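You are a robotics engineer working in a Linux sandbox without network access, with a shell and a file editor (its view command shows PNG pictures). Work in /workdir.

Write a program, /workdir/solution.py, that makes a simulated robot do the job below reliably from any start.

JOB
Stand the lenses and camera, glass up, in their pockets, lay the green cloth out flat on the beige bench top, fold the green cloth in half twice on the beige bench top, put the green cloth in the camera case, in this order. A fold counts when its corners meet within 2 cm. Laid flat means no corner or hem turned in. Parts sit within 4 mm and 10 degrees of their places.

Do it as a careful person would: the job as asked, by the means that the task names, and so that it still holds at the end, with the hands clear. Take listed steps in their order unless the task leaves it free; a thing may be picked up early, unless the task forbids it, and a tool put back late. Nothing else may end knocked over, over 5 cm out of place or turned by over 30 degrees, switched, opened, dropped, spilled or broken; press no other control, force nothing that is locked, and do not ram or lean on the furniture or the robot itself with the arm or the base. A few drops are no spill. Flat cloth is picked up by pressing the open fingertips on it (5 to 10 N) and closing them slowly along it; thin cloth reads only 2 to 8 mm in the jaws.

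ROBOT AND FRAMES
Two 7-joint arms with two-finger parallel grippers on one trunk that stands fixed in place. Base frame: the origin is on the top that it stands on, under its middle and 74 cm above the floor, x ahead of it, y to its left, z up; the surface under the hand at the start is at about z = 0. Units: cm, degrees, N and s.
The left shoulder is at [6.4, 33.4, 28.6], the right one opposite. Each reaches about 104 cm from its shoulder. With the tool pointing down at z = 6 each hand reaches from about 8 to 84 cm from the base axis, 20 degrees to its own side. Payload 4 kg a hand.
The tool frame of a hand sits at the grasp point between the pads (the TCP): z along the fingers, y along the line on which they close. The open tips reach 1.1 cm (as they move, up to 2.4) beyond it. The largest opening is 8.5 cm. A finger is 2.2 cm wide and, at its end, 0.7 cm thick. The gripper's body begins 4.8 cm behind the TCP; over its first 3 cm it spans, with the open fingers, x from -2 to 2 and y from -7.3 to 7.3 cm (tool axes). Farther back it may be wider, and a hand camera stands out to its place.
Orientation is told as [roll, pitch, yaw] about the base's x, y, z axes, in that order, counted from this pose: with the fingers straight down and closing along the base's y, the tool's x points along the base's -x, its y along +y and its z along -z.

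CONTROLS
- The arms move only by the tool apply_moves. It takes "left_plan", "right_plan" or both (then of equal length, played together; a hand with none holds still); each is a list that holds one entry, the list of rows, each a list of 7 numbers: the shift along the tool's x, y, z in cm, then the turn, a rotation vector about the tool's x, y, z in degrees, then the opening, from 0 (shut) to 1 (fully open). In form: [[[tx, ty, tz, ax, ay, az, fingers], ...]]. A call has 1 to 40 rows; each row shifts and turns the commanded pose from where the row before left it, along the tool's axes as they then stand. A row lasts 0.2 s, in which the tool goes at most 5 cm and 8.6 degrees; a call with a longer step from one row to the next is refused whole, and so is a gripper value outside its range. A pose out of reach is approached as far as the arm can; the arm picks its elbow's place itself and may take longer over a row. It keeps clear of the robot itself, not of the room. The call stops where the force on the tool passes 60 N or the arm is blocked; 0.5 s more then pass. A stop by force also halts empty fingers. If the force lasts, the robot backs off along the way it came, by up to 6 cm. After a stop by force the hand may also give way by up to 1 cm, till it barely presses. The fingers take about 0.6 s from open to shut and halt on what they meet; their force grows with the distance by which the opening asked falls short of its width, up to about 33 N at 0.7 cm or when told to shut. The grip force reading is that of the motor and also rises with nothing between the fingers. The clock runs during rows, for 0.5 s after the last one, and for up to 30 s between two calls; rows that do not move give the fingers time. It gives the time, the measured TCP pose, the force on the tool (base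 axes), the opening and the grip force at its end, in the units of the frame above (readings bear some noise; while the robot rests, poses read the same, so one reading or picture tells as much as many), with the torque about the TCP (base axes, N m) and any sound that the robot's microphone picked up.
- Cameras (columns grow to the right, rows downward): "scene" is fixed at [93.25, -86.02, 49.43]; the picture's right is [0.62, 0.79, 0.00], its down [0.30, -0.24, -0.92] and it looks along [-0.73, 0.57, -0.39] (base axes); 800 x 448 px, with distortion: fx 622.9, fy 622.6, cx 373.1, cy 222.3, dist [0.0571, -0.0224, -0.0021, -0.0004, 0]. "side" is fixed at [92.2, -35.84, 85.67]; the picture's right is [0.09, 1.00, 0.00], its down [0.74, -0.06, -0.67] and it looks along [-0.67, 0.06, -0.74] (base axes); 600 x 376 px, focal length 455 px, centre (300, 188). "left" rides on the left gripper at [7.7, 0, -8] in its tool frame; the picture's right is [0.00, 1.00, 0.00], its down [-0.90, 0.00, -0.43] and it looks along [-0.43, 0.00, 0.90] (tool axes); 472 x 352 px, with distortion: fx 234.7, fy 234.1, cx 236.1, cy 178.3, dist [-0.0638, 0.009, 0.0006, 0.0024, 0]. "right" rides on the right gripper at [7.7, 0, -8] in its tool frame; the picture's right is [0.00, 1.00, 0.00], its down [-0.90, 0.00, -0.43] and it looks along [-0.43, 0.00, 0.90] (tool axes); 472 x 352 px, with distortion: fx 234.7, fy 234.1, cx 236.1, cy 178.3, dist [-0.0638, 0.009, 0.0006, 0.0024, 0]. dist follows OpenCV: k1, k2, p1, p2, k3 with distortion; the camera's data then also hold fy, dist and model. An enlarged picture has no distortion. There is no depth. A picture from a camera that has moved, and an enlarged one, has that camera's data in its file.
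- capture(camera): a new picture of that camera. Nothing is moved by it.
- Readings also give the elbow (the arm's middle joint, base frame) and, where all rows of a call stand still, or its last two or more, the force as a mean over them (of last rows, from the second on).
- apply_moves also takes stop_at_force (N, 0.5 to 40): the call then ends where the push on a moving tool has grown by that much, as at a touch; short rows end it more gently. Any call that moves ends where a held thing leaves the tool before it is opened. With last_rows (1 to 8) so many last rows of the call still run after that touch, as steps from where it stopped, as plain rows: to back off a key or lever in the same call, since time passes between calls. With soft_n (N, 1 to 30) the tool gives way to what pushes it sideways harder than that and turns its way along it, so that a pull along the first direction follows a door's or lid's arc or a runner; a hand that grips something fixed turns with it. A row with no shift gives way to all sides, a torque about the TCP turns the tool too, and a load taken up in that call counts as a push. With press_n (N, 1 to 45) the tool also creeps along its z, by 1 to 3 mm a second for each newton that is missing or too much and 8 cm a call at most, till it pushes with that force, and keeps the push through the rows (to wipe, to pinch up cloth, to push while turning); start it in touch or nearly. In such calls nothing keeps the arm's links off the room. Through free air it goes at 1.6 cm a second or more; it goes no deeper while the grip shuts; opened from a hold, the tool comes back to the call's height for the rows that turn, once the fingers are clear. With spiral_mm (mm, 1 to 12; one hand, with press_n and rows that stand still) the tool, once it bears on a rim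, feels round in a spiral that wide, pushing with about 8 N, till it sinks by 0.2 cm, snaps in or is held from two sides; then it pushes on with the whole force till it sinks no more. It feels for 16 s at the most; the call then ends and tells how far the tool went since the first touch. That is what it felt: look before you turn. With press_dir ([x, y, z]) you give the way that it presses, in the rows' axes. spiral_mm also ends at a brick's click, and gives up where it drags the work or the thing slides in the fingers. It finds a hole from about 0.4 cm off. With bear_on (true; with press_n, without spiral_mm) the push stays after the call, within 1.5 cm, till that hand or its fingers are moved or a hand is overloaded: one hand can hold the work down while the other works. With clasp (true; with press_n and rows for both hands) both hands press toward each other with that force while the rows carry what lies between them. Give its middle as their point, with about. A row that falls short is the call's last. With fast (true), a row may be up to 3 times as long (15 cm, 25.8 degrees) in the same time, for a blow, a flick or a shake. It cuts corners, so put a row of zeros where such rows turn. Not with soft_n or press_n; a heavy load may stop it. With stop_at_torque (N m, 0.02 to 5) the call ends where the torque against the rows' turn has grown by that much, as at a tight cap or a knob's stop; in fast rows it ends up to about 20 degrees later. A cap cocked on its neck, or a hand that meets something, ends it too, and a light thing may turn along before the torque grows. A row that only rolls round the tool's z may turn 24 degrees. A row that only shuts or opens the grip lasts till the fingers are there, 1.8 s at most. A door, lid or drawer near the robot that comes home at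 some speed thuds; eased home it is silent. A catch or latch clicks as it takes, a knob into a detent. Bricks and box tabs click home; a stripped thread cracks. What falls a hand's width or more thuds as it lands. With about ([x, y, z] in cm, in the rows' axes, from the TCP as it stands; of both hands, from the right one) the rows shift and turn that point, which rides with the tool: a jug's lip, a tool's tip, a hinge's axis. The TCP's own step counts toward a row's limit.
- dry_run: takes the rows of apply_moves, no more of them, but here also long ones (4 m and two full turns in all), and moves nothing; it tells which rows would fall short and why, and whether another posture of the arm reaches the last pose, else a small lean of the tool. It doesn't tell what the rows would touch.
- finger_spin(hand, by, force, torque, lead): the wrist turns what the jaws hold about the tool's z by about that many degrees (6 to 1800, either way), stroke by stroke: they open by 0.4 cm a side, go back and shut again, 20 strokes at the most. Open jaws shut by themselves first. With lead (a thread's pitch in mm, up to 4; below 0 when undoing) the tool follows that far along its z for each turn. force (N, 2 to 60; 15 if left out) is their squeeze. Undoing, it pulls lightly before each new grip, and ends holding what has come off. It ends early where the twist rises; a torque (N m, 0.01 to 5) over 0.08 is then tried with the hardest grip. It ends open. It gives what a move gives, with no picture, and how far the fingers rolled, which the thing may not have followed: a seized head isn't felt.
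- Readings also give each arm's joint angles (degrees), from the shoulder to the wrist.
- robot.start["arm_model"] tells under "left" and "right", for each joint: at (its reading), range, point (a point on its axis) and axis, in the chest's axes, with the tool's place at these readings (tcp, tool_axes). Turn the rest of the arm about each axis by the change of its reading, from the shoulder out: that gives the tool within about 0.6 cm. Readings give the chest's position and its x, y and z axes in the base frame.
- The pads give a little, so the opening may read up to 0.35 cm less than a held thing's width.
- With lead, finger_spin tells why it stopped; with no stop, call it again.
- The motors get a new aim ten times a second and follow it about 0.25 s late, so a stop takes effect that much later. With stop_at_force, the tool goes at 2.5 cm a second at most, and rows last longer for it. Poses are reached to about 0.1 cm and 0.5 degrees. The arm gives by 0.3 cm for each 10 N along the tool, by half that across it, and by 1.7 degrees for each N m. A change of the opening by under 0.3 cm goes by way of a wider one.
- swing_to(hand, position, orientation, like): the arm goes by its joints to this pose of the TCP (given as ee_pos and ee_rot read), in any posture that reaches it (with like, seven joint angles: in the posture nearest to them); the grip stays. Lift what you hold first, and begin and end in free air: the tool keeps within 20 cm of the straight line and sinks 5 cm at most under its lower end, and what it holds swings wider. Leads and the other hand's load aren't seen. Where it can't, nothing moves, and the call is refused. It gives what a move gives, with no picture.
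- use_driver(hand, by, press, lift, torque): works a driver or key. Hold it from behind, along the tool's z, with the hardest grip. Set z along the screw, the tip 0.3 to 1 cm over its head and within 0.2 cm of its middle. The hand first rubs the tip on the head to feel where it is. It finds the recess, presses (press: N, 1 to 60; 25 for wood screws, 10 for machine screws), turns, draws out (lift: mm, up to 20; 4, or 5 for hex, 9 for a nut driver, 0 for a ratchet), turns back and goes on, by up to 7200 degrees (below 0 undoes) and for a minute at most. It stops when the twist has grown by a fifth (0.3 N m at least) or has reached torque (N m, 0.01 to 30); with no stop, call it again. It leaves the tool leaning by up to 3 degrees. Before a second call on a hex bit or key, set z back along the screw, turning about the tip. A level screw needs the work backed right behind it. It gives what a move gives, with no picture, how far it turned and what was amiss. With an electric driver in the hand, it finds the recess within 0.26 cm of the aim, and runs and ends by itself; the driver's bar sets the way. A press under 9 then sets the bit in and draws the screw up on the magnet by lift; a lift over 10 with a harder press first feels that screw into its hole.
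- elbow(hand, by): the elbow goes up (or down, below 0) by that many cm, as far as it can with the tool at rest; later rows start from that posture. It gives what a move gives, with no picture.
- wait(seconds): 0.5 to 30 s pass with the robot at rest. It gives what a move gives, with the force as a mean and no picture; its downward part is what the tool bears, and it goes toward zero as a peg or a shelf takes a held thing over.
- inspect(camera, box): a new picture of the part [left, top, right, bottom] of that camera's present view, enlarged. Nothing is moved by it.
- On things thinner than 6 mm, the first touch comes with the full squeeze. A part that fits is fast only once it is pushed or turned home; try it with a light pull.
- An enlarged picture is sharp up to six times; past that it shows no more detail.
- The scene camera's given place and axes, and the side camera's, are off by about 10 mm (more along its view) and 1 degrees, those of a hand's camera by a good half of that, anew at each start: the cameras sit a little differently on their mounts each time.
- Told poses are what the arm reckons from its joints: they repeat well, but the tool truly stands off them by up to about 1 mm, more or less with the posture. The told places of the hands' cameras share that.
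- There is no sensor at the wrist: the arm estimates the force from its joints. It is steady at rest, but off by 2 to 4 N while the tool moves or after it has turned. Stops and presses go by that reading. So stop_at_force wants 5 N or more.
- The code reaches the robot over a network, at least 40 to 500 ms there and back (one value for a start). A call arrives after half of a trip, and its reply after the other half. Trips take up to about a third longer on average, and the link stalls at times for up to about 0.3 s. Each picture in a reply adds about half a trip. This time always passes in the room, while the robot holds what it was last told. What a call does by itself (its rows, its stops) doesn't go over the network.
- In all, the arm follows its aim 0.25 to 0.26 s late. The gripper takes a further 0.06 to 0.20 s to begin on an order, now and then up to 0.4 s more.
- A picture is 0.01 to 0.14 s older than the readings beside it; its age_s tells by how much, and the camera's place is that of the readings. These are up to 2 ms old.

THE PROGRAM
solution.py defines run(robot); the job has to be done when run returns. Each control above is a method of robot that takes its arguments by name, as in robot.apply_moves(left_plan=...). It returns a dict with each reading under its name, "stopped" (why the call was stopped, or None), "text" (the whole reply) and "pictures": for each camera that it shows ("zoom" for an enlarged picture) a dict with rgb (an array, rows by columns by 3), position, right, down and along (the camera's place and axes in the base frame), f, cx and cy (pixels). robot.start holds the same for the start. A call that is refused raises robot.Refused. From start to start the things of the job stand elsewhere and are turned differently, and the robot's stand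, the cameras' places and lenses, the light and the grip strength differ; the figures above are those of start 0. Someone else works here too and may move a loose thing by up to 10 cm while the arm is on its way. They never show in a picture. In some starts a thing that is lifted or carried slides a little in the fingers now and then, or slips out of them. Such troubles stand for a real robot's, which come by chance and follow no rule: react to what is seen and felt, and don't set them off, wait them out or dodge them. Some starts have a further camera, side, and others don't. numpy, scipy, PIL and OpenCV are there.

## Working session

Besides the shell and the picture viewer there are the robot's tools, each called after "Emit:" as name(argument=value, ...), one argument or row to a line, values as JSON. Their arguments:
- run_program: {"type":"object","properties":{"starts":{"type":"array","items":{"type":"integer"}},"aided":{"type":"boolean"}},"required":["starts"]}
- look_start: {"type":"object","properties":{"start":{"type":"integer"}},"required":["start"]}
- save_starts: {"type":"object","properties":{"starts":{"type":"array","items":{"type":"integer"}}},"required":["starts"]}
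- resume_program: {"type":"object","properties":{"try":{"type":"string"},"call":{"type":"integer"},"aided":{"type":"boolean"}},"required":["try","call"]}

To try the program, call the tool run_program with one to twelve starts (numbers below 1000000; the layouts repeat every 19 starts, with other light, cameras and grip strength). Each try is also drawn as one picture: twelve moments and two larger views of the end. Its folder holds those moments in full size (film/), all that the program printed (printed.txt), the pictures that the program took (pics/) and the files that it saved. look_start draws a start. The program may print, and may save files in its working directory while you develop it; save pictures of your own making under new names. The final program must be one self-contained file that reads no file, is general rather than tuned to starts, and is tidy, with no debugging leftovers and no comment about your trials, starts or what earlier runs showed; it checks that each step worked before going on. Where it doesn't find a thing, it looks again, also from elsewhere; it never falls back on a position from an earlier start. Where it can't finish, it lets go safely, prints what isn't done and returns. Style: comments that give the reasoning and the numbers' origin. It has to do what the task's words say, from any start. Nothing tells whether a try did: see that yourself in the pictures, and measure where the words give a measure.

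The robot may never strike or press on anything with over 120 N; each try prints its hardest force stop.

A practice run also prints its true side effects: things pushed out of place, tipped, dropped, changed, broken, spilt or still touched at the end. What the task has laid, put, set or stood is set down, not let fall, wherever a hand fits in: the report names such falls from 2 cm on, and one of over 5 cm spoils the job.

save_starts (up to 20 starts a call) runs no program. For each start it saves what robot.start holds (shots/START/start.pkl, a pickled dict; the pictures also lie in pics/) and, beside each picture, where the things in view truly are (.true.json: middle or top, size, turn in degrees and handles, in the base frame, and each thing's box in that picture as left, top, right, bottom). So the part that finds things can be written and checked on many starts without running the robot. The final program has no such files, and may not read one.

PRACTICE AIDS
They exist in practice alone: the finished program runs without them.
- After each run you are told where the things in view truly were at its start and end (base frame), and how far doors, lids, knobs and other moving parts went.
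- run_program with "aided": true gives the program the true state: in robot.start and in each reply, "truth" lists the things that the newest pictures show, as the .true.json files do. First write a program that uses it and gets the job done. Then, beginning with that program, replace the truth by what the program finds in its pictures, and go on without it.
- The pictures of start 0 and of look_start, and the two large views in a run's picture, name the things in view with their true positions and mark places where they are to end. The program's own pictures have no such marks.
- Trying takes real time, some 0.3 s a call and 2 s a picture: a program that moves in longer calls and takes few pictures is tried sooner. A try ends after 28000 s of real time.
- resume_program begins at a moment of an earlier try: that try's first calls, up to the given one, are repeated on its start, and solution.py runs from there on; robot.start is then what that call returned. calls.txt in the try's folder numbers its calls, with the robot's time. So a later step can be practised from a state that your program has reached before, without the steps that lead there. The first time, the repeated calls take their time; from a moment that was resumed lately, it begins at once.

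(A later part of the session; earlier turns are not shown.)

```bash
cd /workdir && cat src/a_rig.py
```

```text
import collections
import functools
import itertools

import cv2
import numpy as np
from scipy import ndimage
from scipy.spatial.transform import Rotation

HANDS = ("left", "right")
SIDE = {"left": 1.0, "right": -1.0}
OTHER = {"left": "right", "right": "left"}
UP = np.array([0.0, 0.0, 1.0])
DOWN = np.diag([-1.0, 1.0, -1.0])  # the tool's axes at roll = pitch = yaw = 0


class Trouble(Exception):
    """A step did not work; whoever catches it looks again and retries."""


# ---------------------------------------------------------------- geometry

def unit(v):
    v = np.asarray(v, float)
    return v / np.maximum(np.linalg.norm(v, axis=-1, keepdims=True), 1e-9)


def length(v):
    return np.linalg.norm(v, axis=-1)


def at_height(p, z):
    return np.array([p[0], p[1], z], float)


def heading(degrees):
    return np.array([np.cos(np.radians(degrees)), np.sin(np.radians(degrees)), 0.0])


def bearing(v):
    return float(np.degrees(np.arctan2(v[1], v[0])))


def wrap(degrees):
    return (degrees + 180.0) % 360.0 - 180.0


def turn(axis, degrees):
    return cv2.Rodrigues(unit(axis) * np.radians(degrees))[0]


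def turn_between(a, b):
    """Rotation vector (degrees, in a's axes) that takes the axes a to the axes b."""
    return Rotation.from_matrix(a.T @ b).as_rotvec(degrees=True)


def tool_axes(yaw, lean=0.0, toward=0.0):
    """Fingers down at that yaw, then leant so that they point toward a bearing."""
    return turn(heading(toward - 90), lean) @ turn(UP, yaw) @ DOWN


def lean_and_yaw(axes):
    """Undoes tool_axes: the lean as a rotation vector, and the yaw, in degrees."""
    lean = unit(np.cross(-UP, axes[:, 2])) * np.degrees(np.arccos(np.clip(-axes[2, 2], -1, 1)))
    return lean, bearing(-(turn(lean, -length(lean)) @ axes)[:, 0])


# ---------------------------------------------------------------- the arms

# From arm_model: shoulder to elbow, elbow to wrist, wrist to TCP.
UPPER_ARM, FOREARM, WRIST = 42.1, 31.4, 30.95


def shoulder(hand):
    return np.array([6.0, 33.0 * SIDE[hand], 28.6])


def posture(hand, p, axes):
    """Joint angles for a tool pose with the elbow straight up, or None if out of reach."""
    d = p - WRIST * axes[:, 2] - shoulder(hand)
    cos_elbow = (d @ d - UPPER_ARM ** 2 - FOREARM ** 2) / (2 * UPPER_ARM * FOREARM)
    if abs(cos_elbow) > 1:
        return None
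    elbow = np.arccos(cos_elbow)
    swing = np.arctan2(d[1], d[0])
    lift = np.arctan2(np.hypot(d[0], d[1]), d[2]) - np.arctan2(
        FOREARM * np.sin(elbow), UPPER_ARM + FOREARM * cos_elbow)
    ca, sa, cb, sb = np.cos(swing), np.sin(swing), np.cos(lift + elbow), np.sin(lift + elbow)
    m = np.array([[ca * cb, sa * cb, -sb], [-sa, ca, 0], [ca * sb, sa * sb, cb]]) @ axes
    s = SIDE[hand]
    return np.degrees([-s * swing, lift, 0.0, elbow, s * np.arctan2(m[1, 2], m[0, 2]),
                       np.arccos(np.clip(m[2, 2], -1, 1)), s * np.arctan2(-m[2, 1], m[2, 0])])


def easy_yaw(hand, p):
    """The yaw that leaves the last joint in the middle of its range."""
    return bearing(np.asarray(p, float) - shoulder(hand)) + 180.0


def strain(hand, p, axes, bent_back=False):
    """Under 1 the pose is comfortable. Beyond, a joint nears its end, and the arm answers
    that by throwing its elbow out, as far as the walls behind and beside the bench. The wrist is
    bent_back if the tool got there by tipping outward in the arm's own plane."""
    q = posture(hand, p, axes)
    if q is None:
        return 9.0
    if bent_back:
        q[4:] = 0, 61, 0  # as good as mid-range
    # Two arms' radii and the camera on the wrist want 19 cm from the other arm's column.
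    gap = min(length((at - shoulder(OTHER[hand]))[:2]) for at in (p - WRIST * axes[:, 2],
                                                                  p - WRIST / 2 * axes[:, 2]))
    return max(abs(q[0]) / 95, (45 - q[1]) / 50, abs(q[3] - 80) / 58, abs(q[4]) / 110,
               abs(q[5] - 61) / 49, abs(q[6]) / 122, 1 + (19 - gap) / 20)


def between(hand, start, end, shares):
    """Poses on the straight way between two, turning the way round the last joint allows."""
    leans, yaws = [], []
    for p, axes in (start[:2], end[:2]):
        lean, yaw = lean_and_yaw(axes)
        middle = easy_yaw(hand, p - WRIST * axes[:, 2])
        leans.append(lean)
        yaws.append(middle + wrap(yaw - middle))
    poses = []
    for share in shares:
        lean = leans[0] + share * (leans[1] - leans[0])
        yaw = yaws[0] + share * (yaws[1] - yaws[0])
        poses.append((start[0] + share * (end[0] - start[0]),
                      turn(lean, length(lean)) @ turn(UP, yaw) @ DOWN))
    return poses


def tip_reach(opening):
    """How far the tips stand beyond the TCP: they swing on 5.7 cm links, from 1.1 to 2.4 cm."""
    return np.sqrt(5.7 ** 2 - (opening / 2 - 0.55) ** 2) - 3.27


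def easy_pose(hand, tip, wanted):
    """The pose with the shut fingertips at tip, leant from the wanted axes as little as
    comfortable reach allows."""
    outward = bearing(tip - shoulder(hand))
    best = None
    for lean in np.arange(-45, 56, 2.5):
        axes = turn(heading(outward - 90), lean) @ wanted
        p = tip - tip_reach(0) * axes[:, 2]
        cost = max(strain(hand, p, axes), 0.92) + abs(lean) / 400
        if best is None or cost < best[0]:
            best = cost, p, axes
    return best[1:]


@functools.lru_cache(None)
def hand_skin(opening):
    """Points on the pads, the fingers' backs and the balls of hand_balls, in the tool's axes."""
    middles, radii = hand_balls(np.zeros(3), np.eye(3), opening)
    spokes = unit(np.array(list(np.ndindex(3, 3, 3))) - 1)
    fingers = [(x * wide, s * (opening / 2 + out), tip_reach(opening) - back - more)
               for wide, out, back in ((1.1, 0, 0), (1.1, 0.75, 0), (0.8, 1.5, 0.8))
               for x in (-1, 0, 1) for s in (-1, 1) for more in (0, 1.5, 3)]
    return np.vstack([fingers, *(middles[:, None] + radii[:, None, None] * spokes)])


def hand_balls(p, axes, opening):
    """Middles and radii of balls that cover the hand behind its pads: links, knuckles, camera,
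    the two boxes on the wrist, the body and the wrist joint."""
    balls = np.array([ball for s in (-1, 1) for ball in (
        (0, s * (opening / 2 + 1.3), tip_reach(opening) - 5.4, 1.9), (0, s * 5.2, -7.0, 2.1),
        (6.5, s * 3.0, -15.0, 2.3))] + [
        (8.2, 0, -9.3, 2.3), (-4.8, 0, -11.0, 2.2), (0, 0, -10.0, 4.0), (0, 0, -16.0, 4.3),
        (0, 0, -23.0, 4.5), (0, 0, -WRIST, 6.0)])
    return p + balls[:, :3] @ axes.T, balls[:, 3]


# ---------------------------------------------------------------- pictures

# A hand camera's place, and its right, down and along as columns, in the tool's axes.
CAMERA_PLACE = np.array([7.7, 0.0, -8.0])
CAMERA_AXES = turn([0, 1, 0], -25.45) @ turn(UP, 90)


class View:
    """A hand camera's picture. mount is that camera's error (shift in cm, turn in degrees, both
    in its own axes); all its views share the array, so calibrating corrects the older ones too."""

    def __init__(self, picture, mount, tool, opening):
        self.tool, self.opening = tool, opening
        self.rgb = np.ascontiguousarray(picture["rgb"])
        # For ratios of brightness; the 12 drowns the grain in the dark.
        self.smooth = cv2.GaussianBlur(self.rgb.astype(np.float32), (0, 0), 0.7) + 12
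        self.mount = mount
        # Counted from the told pose of the tool, so that its error cancels when the tool goes there.
        self.told_eye = tool[0] + tool[1] @ CAMERA_PLACE
        self.told_axes = tool[1] @ CAMERA_AXES
        self.focal = np.array([picture["f"], picture.get("fy", picture["f"])], float)
        self.centre = np.array([picture["cx"], picture["cy"]]) - 0.5  # to count from a pixel's middle
        self.dist = np.array(picture.get("dist", np.zeros(5)), float)
        self.size = np.array(self.rgb.shape[1::-1])

    @property
    def eye(self):
        return self.told_eye + self.told_axes @ self.mount[:3]

    @property
    def axes(self):
        return self.told_axes @ turn(self.mount[3:], length(self.mount[3:]))

    def pixels(self, points):
        local = (np.asarray(points, float) - self.eye) @ self.axes
        xy = local[..., :2] / np.maximum(local[..., 2:], 1e-3)
        if self.dist.any():
            k1, k2, p1, p2, _ = self.dist
            x, y = xy[..., 0], xy[..., 1]
            r = np.minimum(x * x + y * y, 2.5)  # the polynomial folds back outside the picture
            gain = 1 + k1 * r + k2 * r * r
            xy = np.stack([x * gain + 2 * p1 * x * y + p2 * (r + 2 * x * x),
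                           y * gain + 2 * p2 * x * y + p1 * (r + 2 * y * y)], axis=-1)
        return xy * self.focal + self.centre

    def rays(self, pixels):
        xy = (np.asarray(pixels, float).reshape(-1, 1, 2) - self.centre) / self.focal
        xy = cv2.undistortPoints(xy, np.eye(3), self.dist).reshape(-1, 2)
        return unit(np.c_[xy, np.ones(len(xy))] @ self.axes.T)

    def on_plane(self, pixels, z):
        rays = self.rays(pixels)
        return self.eye + rays * ((z - self.eye[2]) / rays[:, 2:])

    def inside(self, pixels):
        return np.all((pixels >= 0) & (pixels <= self.size - 1), axis=-1)

    def bench_colour(self):
        """The colour of the pale things in the picture, mostly bench; it tells the colour cast."""
        total = self.smooth.sum(axis=2)
        pale = (np.ptp(self.smooth, axis=2) < 0.085 * total) & (total > np.percentile(total, 60))
        return np.median(self.smooth[pale], axis=0) if pale.sum() > 500 else np.full(3, total.mean() / 2.5)

    def cover(self, bodies):
        """A mask of the pixels that these convex bodies, each given by points, cover."""
        mask = np.zeros(self.rgb.shape[:2], np.uint8)
        for points in bodies:
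            hull = cv2.convexHull(np.clip(self.pixels(points), -2e4, 2e4).round().astype(np.int32))
            cv2.fillConvexPoly(mask, hull, 1)
        return mask

    def fingers(self):
        """A mask of the hand's own pads and links, with 0.1 cm to spare."""
        p, axes = self.tool
        gap, tip = self.opening / 2, tip_reach(self.opening) - 0.28  # as the pads show in pictures
        return self.cover(p + box_points(middle, half) @ axes.T for s in (-1, 1) for middle, half in (
            ((0, s * (gap + 0.4), tip - 1.9), (1.2, 0.5, 2.0)),
            ((0, s * (gap + 1.1), tip - 2.6), (0.9, 0.6, 2.2)),
            ((0, s * (gap + 1.6), tip - 6.2), (2.0, 1.8, 2.4))))

    def pad_outline(self):
        """Points and tangents on the three edges of each pad that stand against the background."""
        p, axes = self.tool
        gap, tip = self.opening / 2, tip_reach(self.opening) - 0.28
        edges = np.array([[(1.1, gap + 0.55, tip), (1.1, gap + 0.15, tip)],
                          [(0.55, gap - 0.04, tip), (-0.65, gap - 0.04, tip)],
                          [(-1.1, gap + 0.03, tip - 0.9), (-1.1, gap + 0.03, tip - 3.0)]])
        points = [np.linspace(a, b, 10) for s in (-1, 1) for a, b in edges * (1, s, 1)]
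        tangents = [-s * unit(b - a) for s in (-1, 1) for a, b in edges * (1, s, 1)]
        return p + np.vstack(points) @ axes.T, np.repeat(tangents, 10, axis=0) @ axes.T


# ---------------------------------------------------------------- the robot

FULL_OPENING = 8.5
ROW_SECONDS = 0.2


class Rig:
    """Moves in the base frame and pictures, on top of the robot's own calls."""

    def __init__(self, robot):
        self.robot = robot
        self.state = dict(robot.start)
        self.opening = {hand: min(self.width(hand), FULL_OPENING) for hand in HANDS}
        self.mount = {hand: np.zeros(6) for hand in HANDS}
        self.first_view = {hand: View(robot.start["pictures"][hand], self.mount[hand],
                                      self.pose(hand), self.width(hand)) for hand in HANDS}

    def call(self, name, **arguments):
        try:
            reply = getattr(self.robot, name)(**arguments)
        except self.robot.Refused as refusal:
            raise Trouble(f"{name} was refused: {refusal}") from None
        self.state.update(reply)
        return reply

    def pose(self, hand):
        told = Rotation.from_euler("xyz", self.state[hand + "_ee_rot"], degrees=True)
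        return np.array(self.state[hand + "_ee_pos"], float), told.as_matrix() @ DOWN

    def width(self, hand):
        return float(self.state[hand + "_width"])

    def squeeze(self, hand):
        return float(self.state[hand + "_gripper_force"])

    def force(self, hand):
        return np.array(self.state[hand + "_force"], float)

    def move(self, paths, speed=20.0, rest=0, **options):
        """Takes each hand named in paths through its list of (position, axes) or (position, axes,
        opening in cm), the hands in step, at up to speed cm/s. Tells why it stopped, or None."""
        now = {hand: (*self.pose(hand), self.opening[hand]) for hand in paths}
        rows = {hand: [] for hand in paths}
        for goals in zip(*paths.values()):
            goals = {hand: (*goal, now[hand][2])[:3] for hand, goal in zip(paths, goals)}
            count = 1
            for hand, goal in goals.items():
                way = between(hand, now[hand], goal, np.linspace(0, 1, 5))
                degrees = 4 * max(length(turn_between(a[1], b[1])) for a, b in zip(way, way[1:]))
                count = max(count, degrees / 8.0,  # a row may turn 8.6 degrees
                            length(goal[0] - now[hand][0]) / (speed * ROW_SECONDS),
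                            abs(goal[2] - now[hand][2]) / (speed * ROW_SECONDS))
            count = int(np.ceil(count))
            shares = np.arange(1, count + 1) / count
            for hand, goal in goals.items():
                p, axes, opening = now[hand]
                for share, (next_p, next_axes) in zip(shares, between(hand, now[hand], goal, shares)):
                    fingers = np.clip((opening + share * (goal[2] - opening)) / FULL_OPENING, 0, 1)
                    row = [*(axes.T @ (next_p - p)), *turn_between(axes, next_axes), fingers]
                    rows[hand].append([float(value) for value in row])
                    p, axes = next_p, next_axes
                now[hand] = goal
        for hand in paths:
            rows[hand] += [[0.0] * 6 + rows[hand][-1][6:]] * rest
            self.opening[hand] = now[hand][2]
        for first in range(0, len(rows[hand]), 40):
            plans = {hand + "_plan": [rows[hand][first:first + 40]] for hand in paths}
            stopped = self.call("apply_moves", **plans, **options)["stopped"]
            if stopped:
                return stopped
        return None

    def glide(self, paths, **options):
        """A move on which nothing should be met or lost."""
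        stopped = self.move(paths, **options)
        if stopped:
            raise Trouble(stopped)
        for hand, path in paths.items():  # the robot holds an arm back from the other without a word
            p, axes = self.pose(hand)
            if length(p - path[-1][0]) > 1.0 or length(turn_between(axes, path[-1][1])) > 5:
                raise Trouble(f"the {hand} hand fell short of its aim")

    def swing(self, hand, p, axes):
        angles = Rotation.from_matrix(axes @ DOWN).as_euler("xyz", degrees=True)
        self.call("swing_to", hand=hand, position=p.tolist(), orientation=angles.tolist(),
                  like=posture(hand, p, axes).tolist())

    def raise_elbow(self, hand):
        """Rows let the elbow drift sideways, toward the walls; this puts it back on top."""
        q = posture(hand, *self.pose(hand))
        if q is not None:
            top = shoulder(hand)[2] + UPPER_ARM * np.cos(np.radians(q[1]))
            sag = top - self.state[hand + "_elbow"][2]
            if sag > 1.0:
                self.call("elbow", hand=hand, by=float(sag + 1.0))

    def look(self, hand, points=None):
        """A picture from that hand: the whole, or enlarged on these points."""
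        p, axes = self.pose(hand)
        if points is None:
            picture = self.call("capture", camera=hand)["pictures"][hand]
        else:
            # The camera rides on the tool, so its first picture tells where a point of the
            # tool's frame shows.
            first = self.first_view[hand]
            pixels = first.pixels((np.asarray(points) - p) @ axes @ first.tool[1].T + first.tool[0])
            half = np.clip((np.ptp(pixels, axis=0) / first.size).max(), 1 / 6, 1) * first.size / 2
            middle = np.clip((pixels.min(axis=0) + pixels.max(axis=0)) / 2, half, first.size - half)
            box = [int(round(v)) for v in (*(middle - half), *(middle + half))]
            picture = self.call("inspect", camera=hand, box=box)["pictures"]["zoom"]
        return View(picture, self.mount[hand], (p, axes), self.width(hand))


def viewpoint(hand, target, distance, slant=0.0, toward=0.0, twist=0.0):
    """A comfortable tool pose whose camera sees target from that distance, as nearly as may be
    along a line slanted toward a bearing and with the last joint twisted that far."""
    best = None
    wanted = tool_axes(0, slant, toward)[:, 2]
    outward = heading(bearing(target - shoulder(hand)))
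    for give in np.linspace(-0.9, 0.9, 13):
        sight = unit(wanted + give * outward)
        for less in (1.0, 0.7, 0.4, 0.0):
            axes = tool_axes(easy_yaw(hand, target - (distance + 20) * sight) + less * twist,
                             np.degrees(np.arccos(-sight[2])), bearing(sight))
            # The part of the picture above the fingers has its middle 18 degrees off the tool's z.
            axes = axes @ turn([0, 1, 0], 18)
            p = target - distance * sight - axes @ CAMERA_PLACE
            cost = 20 * max(strain(hand, p, axes) - 0.95, 0) + abs(give) + 0.5 * (1 - less)
            if best is None or cost < best[0]:
                best = cost, p, axes
    return best[1:]


def box_points(middle, half):
    signs = np.array([[x, y, z] for x in (-1, 1) for y in (-1, 1) for z in (-1, 1)])
    return np.asarray(middle) + signs * half
```

```bash
cd /workdir && cat src/g_pinch.py src/d_clothsee.py
```

```text
# ---------------------------------------------------------------- holding the cloth

# The fingers come down opening cm apart on a line with the bearing way, and meet at spot.
# goal is the place and the bearing that these are to be carried to, if that matters.
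Pinch = collections.namedtuple("Pinch", "spot way opening at_edge goal")
HOVER = 5.0


def edge_pinch(place, inward, bite, goal=None):
    """One finger holds the cloth down, bite cm inside its edge; the other sweeps the edge up to it."""
    return Pinch(place + bite * heading(inward), inward, bite + 1.4, True, goal)


def ridge_pinch(spot, across, opening, goal=None):
    """Both fingers stand on the cloth and push up a ridge between them."""
    return Pinch(spot, across, opening, False, goal)


def clearance(balls, others):
    return (length(balls[0][:, None] - others[0]) - balls[1][:, None] - others[1]).min()


class Fingers:
    """Pinches the cloth, carries it and lets it go."""

    def __init__(self, scene):
        self.scene, self.rig = scene, scene.rig

    def tip(self, hand):
        p, axes = self.rig.pose(hand)
        return p + tip_reach(0) * axes[:, 2]

    def holds(self, hand):
        """Shut on nothing, the fingers read 0.00 to 0.03 cm."""
        return self.rig.opening[hand] == 0 and self.rig.width(hand) > 0.04 and self.rig.squeeze(hand) > 1

    def poses(self, hand, pinch, relief):
        """Costs and poses for touching down, the cheapest first. The tool may only tilt about the
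        line on which it closes, so that both fingers touch."""
        way = heading(pinch.way)
        middle = pinch.spot - pinch.at_edge * pinch.opening / 2 * way
        options = []
        for flip, tilt in itertools.product((90, -90), range(-48, 49, 4)):
            # 2 degrees of roll let the outer finger reach the bench beside the cloth.
            axes = turn(heading(pinch.way - 90), 2 * pinch.at_edge) @ turn(way, tilt) @ tool_axes(pinch.way + flip)
            p = middle - axes @ (-np.clip(5 * axes[2, 0], -0.7, 0.7), 0, tip_reach(pinch.opening))
            p[2] = self.scene.case.height(middle) - axes[2, 2] * tip_reach(pinch.opening) + 1.1 * abs(axes[2, 0])
            load = max(strain(hand, p + up * UP, axes) for up in (0, HOVER))
            later = 0 if pinch.goal is None else strain(
                hand, *easy_pose(hand, at_height(pinch.goal[0], 3), turn(UP, pinch.goal[1] - pinch.way) @ axes))
            points = posed(hand_skin(round(pinch.opening, 1)), (p, axes))
            blocked = relief.room(points, 0.4) < -0.3 or relief.cramped(points)
            cost = 300 * max(load - 0.97, 0) + 150 * max(later - 1, 0) + 2 * load + tilt ** 2 / 40 + 200 * blocked
            options.append((cost, (p, axes)))
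        return sorted(options, key=lambda option: option[0])

    def plan(self, pinches):
        """The cost of these pinches, and poses for them that keep the two hands apart."""
        rig, relief = self.rig, self.scene.relief()
        options = []
        for hand in HANDS:
            if hand in pinches:
                pinch = pinches[hand]
                follow = pinch.at_edge * pinch.opening / 2 * heading(pinch.way)
                options.append([(cost, (p, axes), hand_balls(p + follow, axes, pinch.opening))
                                for cost, (p, axes) in self.poses(hand, pinch, relief)[:36]])
            else:
                options.append([(0, rig.pose(hand), hand_balls(*rig.pose(hand), rig.width(hand)))])
        cost, left, right = min(((left[0] + right[0] + 20 * max(3 - clearance(left[2], right[2]), 0), left[1], right[1])
                                 for left, right in itertools.product(*options)), key=lambda pair: pair[0])
        return cost, {"left": left, "right": right}

    def take(self, outline, pinches):
        """Pinches the cloth with each hand named, the left first, after a close look from each."""
        cost, poses = self.plan(pinches)
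        print("take", pinches, cost, [lean_and_yaw(poses[hand][1]) for hand in pinches])
        if cost > 70 * len(pinches):
            raise Trouble("the cloth can't be reached there")
        hands = [hand for hand in HANDS if hand in pinches]
        for hand in hands[::-1]:
            p, axes = poses[hand]
            self.scene.travel(hand, (p + HOVER * UP, axes), round(pinches[hand].opening, 1))
            poses[hand] = p + outline.shift_in(self.rig.look(hand), pinches[hand].spot), axes
        for hand in hands:
            self.pinch(hand, pinches[hand], poses[hand])

    def pinch(self, hand, pinch, pose):
        rig, way = self.rig, heading(pinch.way)
        down = (-pose[1][2]).tolist()
        for deeper in (0.0, 0.3, 0.6, 1.0):
            p = pose[0] + pinch.at_edge * deeper * way
            rig.glide({hand: [(p + 2.5 * UP, pose[1], pinch.opening), (p + 0.7 * UP, pose[1])]}, speed=10, rest=1)
            press = float(np.clip(8 + rig.force(hand)[2], 5, 13))  # 8 N over what it reads in free air
            rig.move({hand: [rig.pose(hand)]}, rest=6, press_n=press, press_dir=down)
            p, axes = rig.pose(hand)
            # The tool backs off as the closing tips advance, and at an edge it follows the outer finger.
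            p += pinch.at_edge * pinch.opening / 2 * way - (tip_reach(0) - tip_reach(pinch.opening)) * axes[:, 2]
            rig.move({hand: [(p, axes, 0.0)]}, speed=3, rest=1, press_n=press, press_dir=down)
            for _ in range(2):
                # Shut slowly, the fingers may halt on the cloth with a fraction of their force.
                if rig.width(hand) < 0.35 and rig.squeeze(hand) < 14:
                    print("regrip", rig.width(hand), rig.squeeze(hand))
                    rig.move({hand: [(*rig.pose(hand), opening) for opening in (0.6, 0.0)]}, rest=1)
            rig.move({hand: [raised(rig.pose(hand), 1.3)]}, speed=10)
            print("pinch", hand, rig.width(hand), rig.squeeze(hand), self.tip(hand))
            if self.holds(hand):
                return
        raise Trouble(f"the {hand} hand gets no hold of the cloth")

    def carry(self, ways, speed=15, **options):
        """Takes each hand named through its list of (fingertips' place, wanted axes)."""
        self.rig.glide({hand: [easy_pose(hand, np.array(tip, float), axes) for tip, axes in way]
                        for hand, way in ways.items()}, speed=speed, **options)
        if not all(map(self.holds, ways)):
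            raise Trouble("the cloth has slipped out")

    def release(self, hands, onward):
        """Opens the fingers and goes on by onward, which wipes the pinched end down and outward."""
        rig = self.rig
        rig.move({hand: [(*rig.pose(hand), 4.0)] for hand in hands}, speed=10, rest=1)
        rig.move({hand: [easy_pose(hand, self.tip(hand) + onward + up * UP, rig.pose(hand)[1])
                         for up in (0.3, 9)] for hand in hands}, speed=12)


# ---------------------------------------------------------------- seeing the cloth

def greenness(view):
    """About 0 on bench, case and robot, 0.2 to 0.4 on the cloth; shadows don't change it."""
    red, green, blue = np.moveaxis((view.smooth - 6) / (view.bench_colour() - 6), 2, 0)
    return np.minimum((green - red) / (green + red), 3 * (green - blue) / (green + blue) + 0.08)


OUTLINE_STEP = 0.2
Tip = collections.namedtuple("Tip", "place inward angle")


def cloth_rim(view):
    """The pixels round the largest green patch, or None."""
    green = cv2.resize(greenness(view), None, fx=2, fy=2)
    mask = cv2.morphologyEx((green > 0.075).astype(np.uint8), cv2.MORPH_OPEN, np.ones((3, 3)))
    mask = cv2.morphologyEx(mask, cv2.MORPH_CLOSE, np.ones((5, 5)))  # the sheen on a crease is grey
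    count, labels = cv2.connectedComponents(mask)
    sure = np.bincount(labels[green > 0.18], minlength=count)
    sure[0] = 0
    if sure.max() < 600:
        return None
    rims, _ = cv2.findContours((labels == sure.argmax()).astype(np.uint8), cv2.RETR_EXTERNAL,
                               cv2.CHAIN_APPROX_NONE)
    return max(rims, key=len)[:, 0] / 2 - 0.25


class Outline:
    """The outline of the lying cloth, anticlockwise, in the base frame."""

    def __init__(self, view, rim, z=0.15):
        self.view = view
        self.cut_off = bool(rim.min() < 1 or np.any(rim > view.size - 2))
        points = ndimage.gaussian_filter1d(view.on_plane(rim, z), 1.2, axis=0, mode="wrap")
        moments = cv2.moments(points[:, :2].astype(np.float32))
        self.area = moments["m00"]
        self.middle = np.array([moments["m10"] / self.area, moments["m01"] / self.area, 0])
        if cv2.contourArea(points[:, :2].astype(np.float32), oriented=True) < 0:
            points = points[::-1]
        run = np.r_[0, np.cumsum(length(np.diff(points, axis=0)))]
        even = np.arange(0, run[-1], OUTLINE_STEP)
        self.points = np.c_[np.interp(even, run, points[:, 0]), np.interp(even, run, points[:, 1]),
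                            np.zeros(len(even))]

    def angles(self, arm):
        """The inner angle at each point between the chords of that length, and its bisector."""
        steps = int(arm / OUTLINE_STEP)
        ahead, back = (np.roll(self.points, k, axis=0) - self.points for k in (-steps, steps))
        first = np.degrees(np.arctan2(ahead[:, 1], ahead[:, 0]))
        angle = (np.degrees(np.arctan2(back[:, 1], back[:, 0])) - first) % 360
        return angle, first + angle / 2

    def tips(self, bluntest=140):
        """The points that stick out."""
        wide, inward = self.angles(4.0)
        angle = (wide + self.angles(1.2)[0]) / 2
        least = ndimage.minimum_filter1d(angle, int(4.0 / OUTLINE_STEP), mode="wrap")
        return [Tip(self.points[k], inward[k], angle[k])
                for k in np.flatnonzero((angle == least) & (angle < bluntest))]

    def beside(self, place, along=0.0):
        """The point that lies so far along the outline from the one nearest to a place."""
        k = (length(self.points - place).argmin() + round(along / OUTLINE_STEP)) % len(self.points)
        angle, inward = self.angles(2.0)
        return Tip(self.points[k], inward[k], angle[k])

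    def shift_in(self, view, spot):
        """How far a closer view has the outline round a spot shifted: by the arms' errors, a few
        mm. Raises Trouble if it shows something else there."""
        grid = plane_grid(spot[:2] - 8, spot[:2] + 8, 0.1, 0.15)
        pixels = view.pixels(grid)
        usable = view.inside(pixels) & (sample(cv2.dilate(view.fingers(), np.ones((9, 9))), pixels) == 0)
        green = sample(greenness(view), pixels) > 0.075
        before = np.zeros(np.add(green.shape, 20), np.uint8)
        cv2.fillPoly(before, [np.round(160 * (self.points - grid[0, 0] + 1)[:, 1::-1]).astype(np.int32)], 1, shift=4)
        wrong = 0.01 * cv2.matchTemplate(before.astype(np.float32), green.astype(np.float32), cv2.TM_SQDIFF,
                                         mask=usable.astype(np.float32))  # in cm2
        shifts = -plane_grid((-1, -1), (1.05, 1.05), 0.1, 0)
        best = np.unravel_index((wrong + 1.5 * length(shifts)).argmin(), wrong.shape)
        print("shift_in", shifts[best], wrong[best], 0.01 * usable.sum())
        if wrong[best] > 0.002 * usable.sum():
            raise Trouble("the cloth isn't where it was")
        return shifts[best]

    def corners(self):
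        """The four corners of a cloth that lies about square to the bench: near left, near right,
        far right, far left. Each is where its two hems would meet; also gives how far the cloth
        stays from that point, which is more than a few mm if the corner is turned in."""
        (_, _), _, slant = cv2.minAreaRect(self.points[:, :2].astype(np.float32))
        slant = (slant + 45) % 90 - 45
        stretch = np.arange(2.5 / OUTLINE_STEP, 9.0 / OUTLINE_STEP).astype(int)
        corners = []
        for diagonal in (135, 225, 315, 45):
            tip = np.argmax(self.points @ heading(slant + diagonal))
            normals, offsets = [], []
            for way in (-1, 1):
                hem = self.points[(tip + way * stretch) % len(self.points), :2]
                normals.append(np.linalg.svd(hem - hem.mean(axis=0))[2][1])
                offsets.append(normals[-1] @ hem.mean(axis=0))
            corners.append(at_height(np.linalg.lstsq(normals, offsets, rcond=None)[0], 0))
        corners = np.array(corners)
        return corners, length(corners[:, None] - self.points).min(axis=1)

    def waviness(self, corners):
        """How far the outline strays from the straight lines between these corners."""
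        polygon = corners[:, :2].astype(np.float32)
        return max(abs(cv2.pointPolygonTest(polygon, (x, y), True)) for x, y, _ in self.points[::3])


def front_edge(view, y):
    """The x at which the pale bench ends and the darker floor shows, or None."""
    grid = plane_grid((45, y - 25), (75, y + 25), 0.2, 0)
    pixels = view.pixels(grid)
    blue = np.log(sample(view.smooth, pixels)[..., 2])
    usable = view.inside(pixels) & (sample(ndimage.maximum_filter(greenness(view), 5), pixels) < 0.075)
    usable = usable[:-6] & usable[6:]
    drop = ((blue[:-6] - blue[6:]) * usable).sum(axis=1) / np.maximum(usable.sum(axis=1), 120)
    return grid[drop.argmax() + 3, 0, 0] if drop.max() > 0.2 else None
```

```bash
cd /workdir && cat src/h_cloth.py
```

```text
# ---------------------------------------------------------------- spreading and folding the cloth

CLOTH = 35.1  # its side, measured lying flat
NEAR_LEFT, NEAR_RIGHT, FAR_RIGHT, FAR_LEFT = range(4)
UNTIDY, FLAT, HALVED, QUARTERED, PACKED = range(5)


class Folding:
    """Lays the cloth flat, folds it twice and puts it in the case.

    All of it is done by one move: hang the cloth in front of the bench and draw it in over the
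    edge. What hangs is pulled straight by its own weight, so nothing can turn under."""

    CORNER_BITE, F2, R2, SPINE_INSET, T, T_BITE = 1.9, "a", 6.5, 2.2, 2, 2.0

    def __init__(self, scene):
        self.scene, self.rig, self.fingers = scene, scene.rig, Fingers(scene)
        # The work is done to the right of the board, where both arms reach.
        self.board_y = scene.case.board.to_base([0, Case.BOARD[0][1], 0])[1]
        self.left_y = min(self.board_y - 3.5, -17)
        self.middle = np.array([25, scene.case.origin[1] - 60, 0])  # where to look first
        self.edge_x = None
        self.stage = UNTIDY

    def run(self):
        """Looks at the cloth and does the step that is due, over and over."""
        troubles = 0
        for _ in range(self.ROUNDS):
            try:
                self.edge_x = self.edge_x or self.find_edge()
                outline = self.survey()
                self.stage = self.judge(outline)
                if self.stage == PACKED:
                    return
                if self.stage > UNTIDY and troubles < 2:
                    (self.halve, self.quarter, self.pack)[self.stage - FLAT](outline)
                elif self.nearly_flat(outline) and troubles < 2:
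                    self.lay_again(outline)
                else:
                    self.stage, troubles = UNTIDY, 0
                    self.shake_out(outline)
                troubles = 0
            except Trouble as trouble:
                print(f"Looking again: {trouble}.")
                troubles += 1
                self.put_down()

    def find_edge(self):
        self.make_room()
        for x, y in ((50, -20), (58, -12), (44, -26)):
            spot = np.array([x, self.left_y + y, 0])
            edge_x = front_edge(self.scene.look_at("right", spot, 44), spot[1])
            if edge_x:
                return edge_x
        raise Trouble("the bench's front edge isn't to be seen")

    def make_room(self):
        self.scene.travel("left", (np.array([40, max(self.left_y, self.middle[1]) + 32, 30]), tool_axes(150)))

    def see(self, hand, middle, distance):
        """The outline in a picture from above that is about square to the bench, or None."""
        twist = wrap(180 - easy_yaw(hand, middle)) if hand == "right" else 0
        view = self.scene.look_at(hand, middle, distance, twist=twist)
        rim = cloth_rim(view)
        return None if rim is None else Outline(view, rim, self.scene.case.height(Outline(view, rim).middle) + 0.15)

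    def survey(self):
        """The whole outline, wherever on the bench the cloth is."""
        distance = (47, 40, 30, 30)[self.stage]
        for first in [self.middle] + [np.array([35, self.board_y + y, 0]) for y in (-20, -50, 10)]:
            self.middle = first
            for _ in range(3):
                self.make_room()
                outline = self.see("right", self.middle - (1.5, 0, 0), distance)
                distance = 47
                if outline is None:
                    break
                off, self.middle = length(outline.middle - self.middle), outline.middle
                if not outline.cut_off and off < 6:
                    return outline
        raise Trouble("the cloth isn't to be seen")

    def judge(self, outline):
        """The stage that the outline shows: the next one, still the same, or else UNTIDY."""
        corners, gaps = outline.corners()
        sides = length(corners - np.roll(corners, -1, axis=0))
        on_bench = corners[:, 0].max() < self.edge_x and corners[:, 1].max() < self.board_y + 0.5
        in_case = within(self.scene.case.to_own(outline.points), *Case.BAY).mean() > 0.97
        for stage in (self.stage + 1, self.stage):
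            # Corners that miss each other by the 2 cm allowed add 1 cm across the fold and 2 cm along it.
            wanted, slack = {UNTIDY: (0, 0), FLAT: (35.3, 1.3), HALVED: ((35.5, 17.8), (1.7, 1.0)),
                             QUARTERED: (18.1, 1.5), PACKED: (18.1, 1.8)}[stage]
            if (np.all(abs(sides.reshape(2, 2) - wanted) < slack) and (in_case if stage == PACKED else on_bench)
                    and max(*gaps, outline.waviness(corners)) < (1.3 if stage == FLAT else 1.8)):
                return stage
        return UNTIDY

    def nearly_flat(self, outline):
        """Whether the far hem lies straight from corner to corner."""
        corners, gaps = outline.corners()
        return (outline.area > 0.7 * CLOTH ** 2 and gaps[[FAR_LEFT, FAR_RIGHT]].max() < 2
                and abs(length(corners[FAR_LEFT] - corners[FAR_RIGHT]) - CLOTH) < 3)

    def draw_in(self, axes, hang, end, stretch_to=0, swerve=0, over=0):
        """Hangs what the hands hold in front of the bench, their tools turned to these axes, and
        draws it in till the first one's fingertips are at end. With stretch_to, the hands first
        part till it is taut, that far at most. It ends turned by swerve degrees, and passes over
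        something that stands over cm high."""
        fingers = self.fingers
        tips = [fingers.tip(hand) for hand in axes]
        span = max(length(tips[-1] - tips[0]) - 0.4, 0)
        skew = wrap(bearing(tips[-1] - tips[0]) + 90) if span else 0
        x, y, _ = end
        out = np.array([self.edge_x + 5, y, hang + 3 + over])

        def ways(*steps):
            return {hand: [(first + k * span * heading(turned - 90), turn(UP, turned) @ axes[hand])
                           for first, turned in steps] for k, hand in enumerate(axes)}

        rise = np.array([max(tips[0][0], 36), min(tips[0][1], y), min(hang + 2 + over, 22)])
        fingers.carry(ways((rise, skew), ((rise + out) / 2, skew / 2), (out, 0)), rest=2)
        if stretch_to > span:
            span = stretch_to
            self.rig.move({"right": [easy_pose("right", *ways((out, 0))["right"][0])]}, speed=2.5, stop_at_force=5)
            span = length(fingers.tip("right") - fingers.tip("left")) - 0.8
            print("stretched", span)
        self.hanging()
        straight = x + (3 if swerve else 6)
        fingers.carry(ways((at_height(out, min(0.45 * hang, 12) + over), 0), ((self.edge_x, y, 5 + over), 0),
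                           ((straight, y, 3.5 + over), 0), (((straight + x) / 2, y, end[2] + 1.2), swerve / 2),
                           (end, swerve)))

    def hanging(self):
        pass

    def squared(self):
        """The tools' axes as they will be once the line between the hands is turned along y."""
        skew = bearing(self.fingers.tip("right") - self.fingers.tip("left")) + 90
        return {hand: turn(UP, -skew) @ self.rig.pose(hand)[1] for hand in HANDS}

    def take_first(self, hand, outline, pinches):
        """Makes the first of these pinches that the hand can get at, a little askew if need be."""
        for wanted in pinches:
            edge = wanted.spot - wanted.at_edge * (wanted.opening - 1.4) * heading(wanted.way)
            options = [wanted._replace(spot=edge + turn(UP, off) @ (wanted.spot - edge), way=wanted.way + off)
                       for off in (0, 20, -20, 40, -40)]
            costs = [abs(pinch.way - wanted.way) / 4 + self.fingers.plan({hand: pinch})[0] for pinch in options]
            if min(costs) < 60 and edge[0] < self.edge_x - 1:
                return self.fingers.take(outline, {hand: options[np.argmin(costs)]})
        raise Trouble("the cloth can't be got at")

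    def shake_out(self, outline):
        """Gets two neighbouring corners into the hands and lays the cloth out.

        Hung from a point of its hem, its lowest point is a corner. Hung from both, its lowest point
        is a neighbour of that corner."""
        fingers = self.fingers
        tips = sorted(outline.tips(), key=lambda tip: tip.angle / 10 - length(tip.place - outline.middle)
                      - 0.3 * tip.place[0])
        if outline.area > 450:  # its tips are corners; hung from two opposite ones, the others hang together
            tips = [outline.beside(tip.place, along) for tip in tips for along in (7, -7)]
        self.take_first("right", outline, [edge_pinch(tip.place, tip.inward, 3.0) for tip in tips
                                           if tip.place[1] < self.board_y - 3]
                        + [ridge_pinch((outline.middle + tip.place) / 2, 90, 5.0) for tip in tips])

        tail, outline = self.trail()
        self.take_first("left", outline, [edge_pinch(tail.place, tail.inward, self.CORNER_BITE)])
        self.draw_in({"left": tool_axes(180), "right": tool_axes(150)}, 32, self.corner_goal("left")[0], stretch_to=40)
        fingers.release(["right"], 2.5 * heading(180))

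        self.middle = np.array([40, self.left_y - CLOTH / 2, 0])
        outline = self.see("right", self.middle + (2, -3, 0), 38)
        if outline is None:
            raise Trouble("the cloth isn't to be seen")
        apex = max(outline.tips(180), key=lambda tip: tip.place[0] - tip.angle / 20)
        print("apex", apex, length(apex.place - fingers.tip("left")))
        if apex.angle > 125 or not 26 < length(apex.place - fingers.tip("left")) < CLOTH + 1:
            raise Trouble("the lowest point wasn't the next corner")
        self.take_first("right", outline, [edge_pinch(apex.place, apex.inward, self.CORNER_BITE,
                                                      self.corner_goal("right"))])
        # Either hem of the left corner may lead to the right hand; this yaw is a quarter turn from both.
        self.lay_out(135)

    def trail(self):
        """Draws what the right hand holds over the bench's edge; gives its tail's tip and the outline."""
        fingers, y = self.fingers, self.left_y - 7
        start, axes = fingers.tip("right"), tool_axes(165)
        # It hangs up to 47 cm long, its corners up to 10 cm off the plumb line.
        out = self.edge_x + 11
        fingers.carry({"right": [((max(start[0], 34), start[1] + np.clip(y - start[1], -5, 5), 33), axes),
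                                 ((48, y, 49), axes), ((out, y, 48), axes)]}, speed=20, rest=2)
        self.hanging()
        fingers.carry({"right": [((out, y, 18), axes), ((33, y, 16), axes)]}, speed=20)
        self.middle = np.array([40, y - 5, 0])
        for further in (0, 7, 14):
            fingers.carry({"right": [((24 - further / 2, y - 14 - further, 16), axes)]})
            outline = self.see("left", np.array([46, y - 3, 0]), 34)
            if outline is not None:
                tail = max(outline.tips(180), key=lambda tip: tip.place @ heading(15) - tip.angle / 20)
                print("tail", tail)
                if tail.place[0] < self.edge_x - 2.5:
                    return tail, outline
        raise Trouble("the cloth's tail isn't to be seen")

    def corner_goal(self, hand):
        """Where a hand brings its corner for the cloth to lie 1.5 cm inside the bench's edge."""
        y = self.left_y - 2 - (hand == "right") * (CLOTH - 4)
        return np.array([self.edge_x - 1.5 - CLOTH + 1.6, y, 1.8]), 180

    def lay_out(self, left_yaw):
        self.draw_in({"left": tool_axes(left_yaw), "right": tool_axes(90)}, CLOTH - 1, self.corner_goal("left")[0],
                     stretch_to=CLOTH - 1)
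        self.fingers.release(HANDS, 2.5 * heading(180))
        self.middle = np.array([self.edge_x - 2 - CLOTH / 2, self.left_y - CLOTH / 2, 0])

    def lay_again(self, outline):
        """Lays the cloth out by its far corners, which the last laying left straight."""
        corners, _ = outline.corners()
        tips = {"left": outline.beside(corners[FAR_LEFT]), "right": outline.beside(corners[FAR_RIGHT])}
        self.fingers.take(outline, {hand: edge_pinch(tip.place, tip.inward, self.CORNER_BITE, self.corner_goal(hand))
                                    for hand, tip in tips.items()})
        self.lay_out(90)

    def fold(self, outline, ends, insets, opening, end_x, swerve=0):
        """Lifts the line between these two points of the outline, the left hand's first. Both
        halves then hang from it, corner to corner, and are laid down together."""
        line = ends[1] - ends[0]
        spots = ends[0] + insets[0] * unit(line), ends[1] - insets[1] * unit(line)
        end = np.array([end_x, self.left_y - insets[0], 1.8])
        self.fingers.take(outline, {
            hand: ridge_pinch(spot, bearing(line) + 90, opening, (end + length(spot - spots[0]) * heading(-90), 0))
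            for hand, spot in zip(HANDS, spots)})
        self.draw_in(self.squared(), (CLOTH - opening) / 2, end, swerve=swerve)
        self.middle = at_height(sum(map(self.fingers.tip, HANDS)) / 2 + (CLOTH / 4 - opening / 2) * heading(swerve), 0)
        self.fingers.release(HANDS, 2.5 * heading(180 + swerve))

    def halve(self, outline):
        c, _ = outline.corners()
        self.fold(outline, ((c[NEAR_LEFT] + c[FAR_LEFT]) / 2, (c[NEAR_RIGHT] + c[FAR_RIGHT]) / 2), (2.2, 2.2), 3.5, 39,
                  -30 if self.F2 == "a" else 0)

    def quarter(self, outline):
        c, _ = outline.corners()
        ends = (c[NEAR_LEFT] + c[NEAR_RIGHT]) / 2, (c[FAR_LEFT] + c[FAR_RIGHT]) / 2
        if self.F2 == "a":
            return self.fold(outline, ends, (self.SPINE_INSET, 2.2), self.R2, 37)
        end = np.array([38, self.left_y - 9.5, 1.8])
        self.fingers.take(outline, {"right": ridge_pinch(c.mean(axis=0), bearing(ends[1] - ends[0]) + 90, self.R2)})
        self.draw_in({"right": tool_axes(90)}, (CLOTH - self.R2) / 2 + 2, end)
        self.middle = at_height(end + (5, 0, 0), 0)
        self.fingers.release(["right"], 2.5 * heading(180))

    def pack(self, outline):
        """Lifts the folded cloth by its last fold and draws it into the case over the rim."""
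        c, _ = outline.corners()
        line = c[NEAR_RIGHT] - c[NEAR_LEFT]
        bay = self.scene.case.to_base([*np.mean(Case.BAY, axis=0), 0])
        if self.T == 1:
            self.scene.park("left")
        half = length(line) / 2 - 2.1 if self.T == 2 else 0
        goals = {hand: bay + (-7.1, SIDE[hand] * half, Case.BAY_Z + 2) for hand in HANDS[2 - self.T:]}
        self.fingers.take(outline, {
            hand: edge_pinch(outline.beside(c[NEAR_LEFT] + line / 2 - SIDE[hand] * half * unit(line)).place,
                             bearing(line) + 90, self.T_BITE, (goal, 0)) for hand, goal in goals.items()})
        self.draw_in({hand: turn(UP, -90 - bearing(line)) @ self.rig.pose(hand)[1] for hand in goals},
                     CLOTH / 2 - 1, next(iter(goals.values())), over=3)
        self.middle = bay
        self.fingers.release(goals, 0)

    def put_down(self):
        """After trouble: takes an empty hand out of the way, brings what is still held over the
        work place, and lets go of it."""
        fingers, rig = self.fingers, self.rig
        tips = {hand: fingers.tip(hand) for hand in HANDS if fingers.holds(hand)}
        for hand in set(HANDS) - set(tips):
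            rig.move({hand: [(*easy_pose(hand, fingers.tip(hand) + (0, SIDE[hand] * aside, 6), rig.pose(hand)[1]), 4.0)
                             for aside in (0, 10)]})
        if tips and max(tip[2] for tip in tips.values()) > 3.5:
            x, y, z = np.max(list(tips.values()), axis=0)
            aside = min(self.left_y - (4 if len(tips) == 2 else 10) - y, 0)
            rig.move({hand: [easy_pose(hand, at_height(tip + (to_x - x, aside, 0), height), rig.pose(hand)[1])
                             for to_x, height in ((x, max(z, 8)), (40, max(z, 25)), (32, 3))]
                      for hand, tip in tips.items()}, speed=15)
        if tips:
            fingers.release(tips, 2.5 * heading(180))
```

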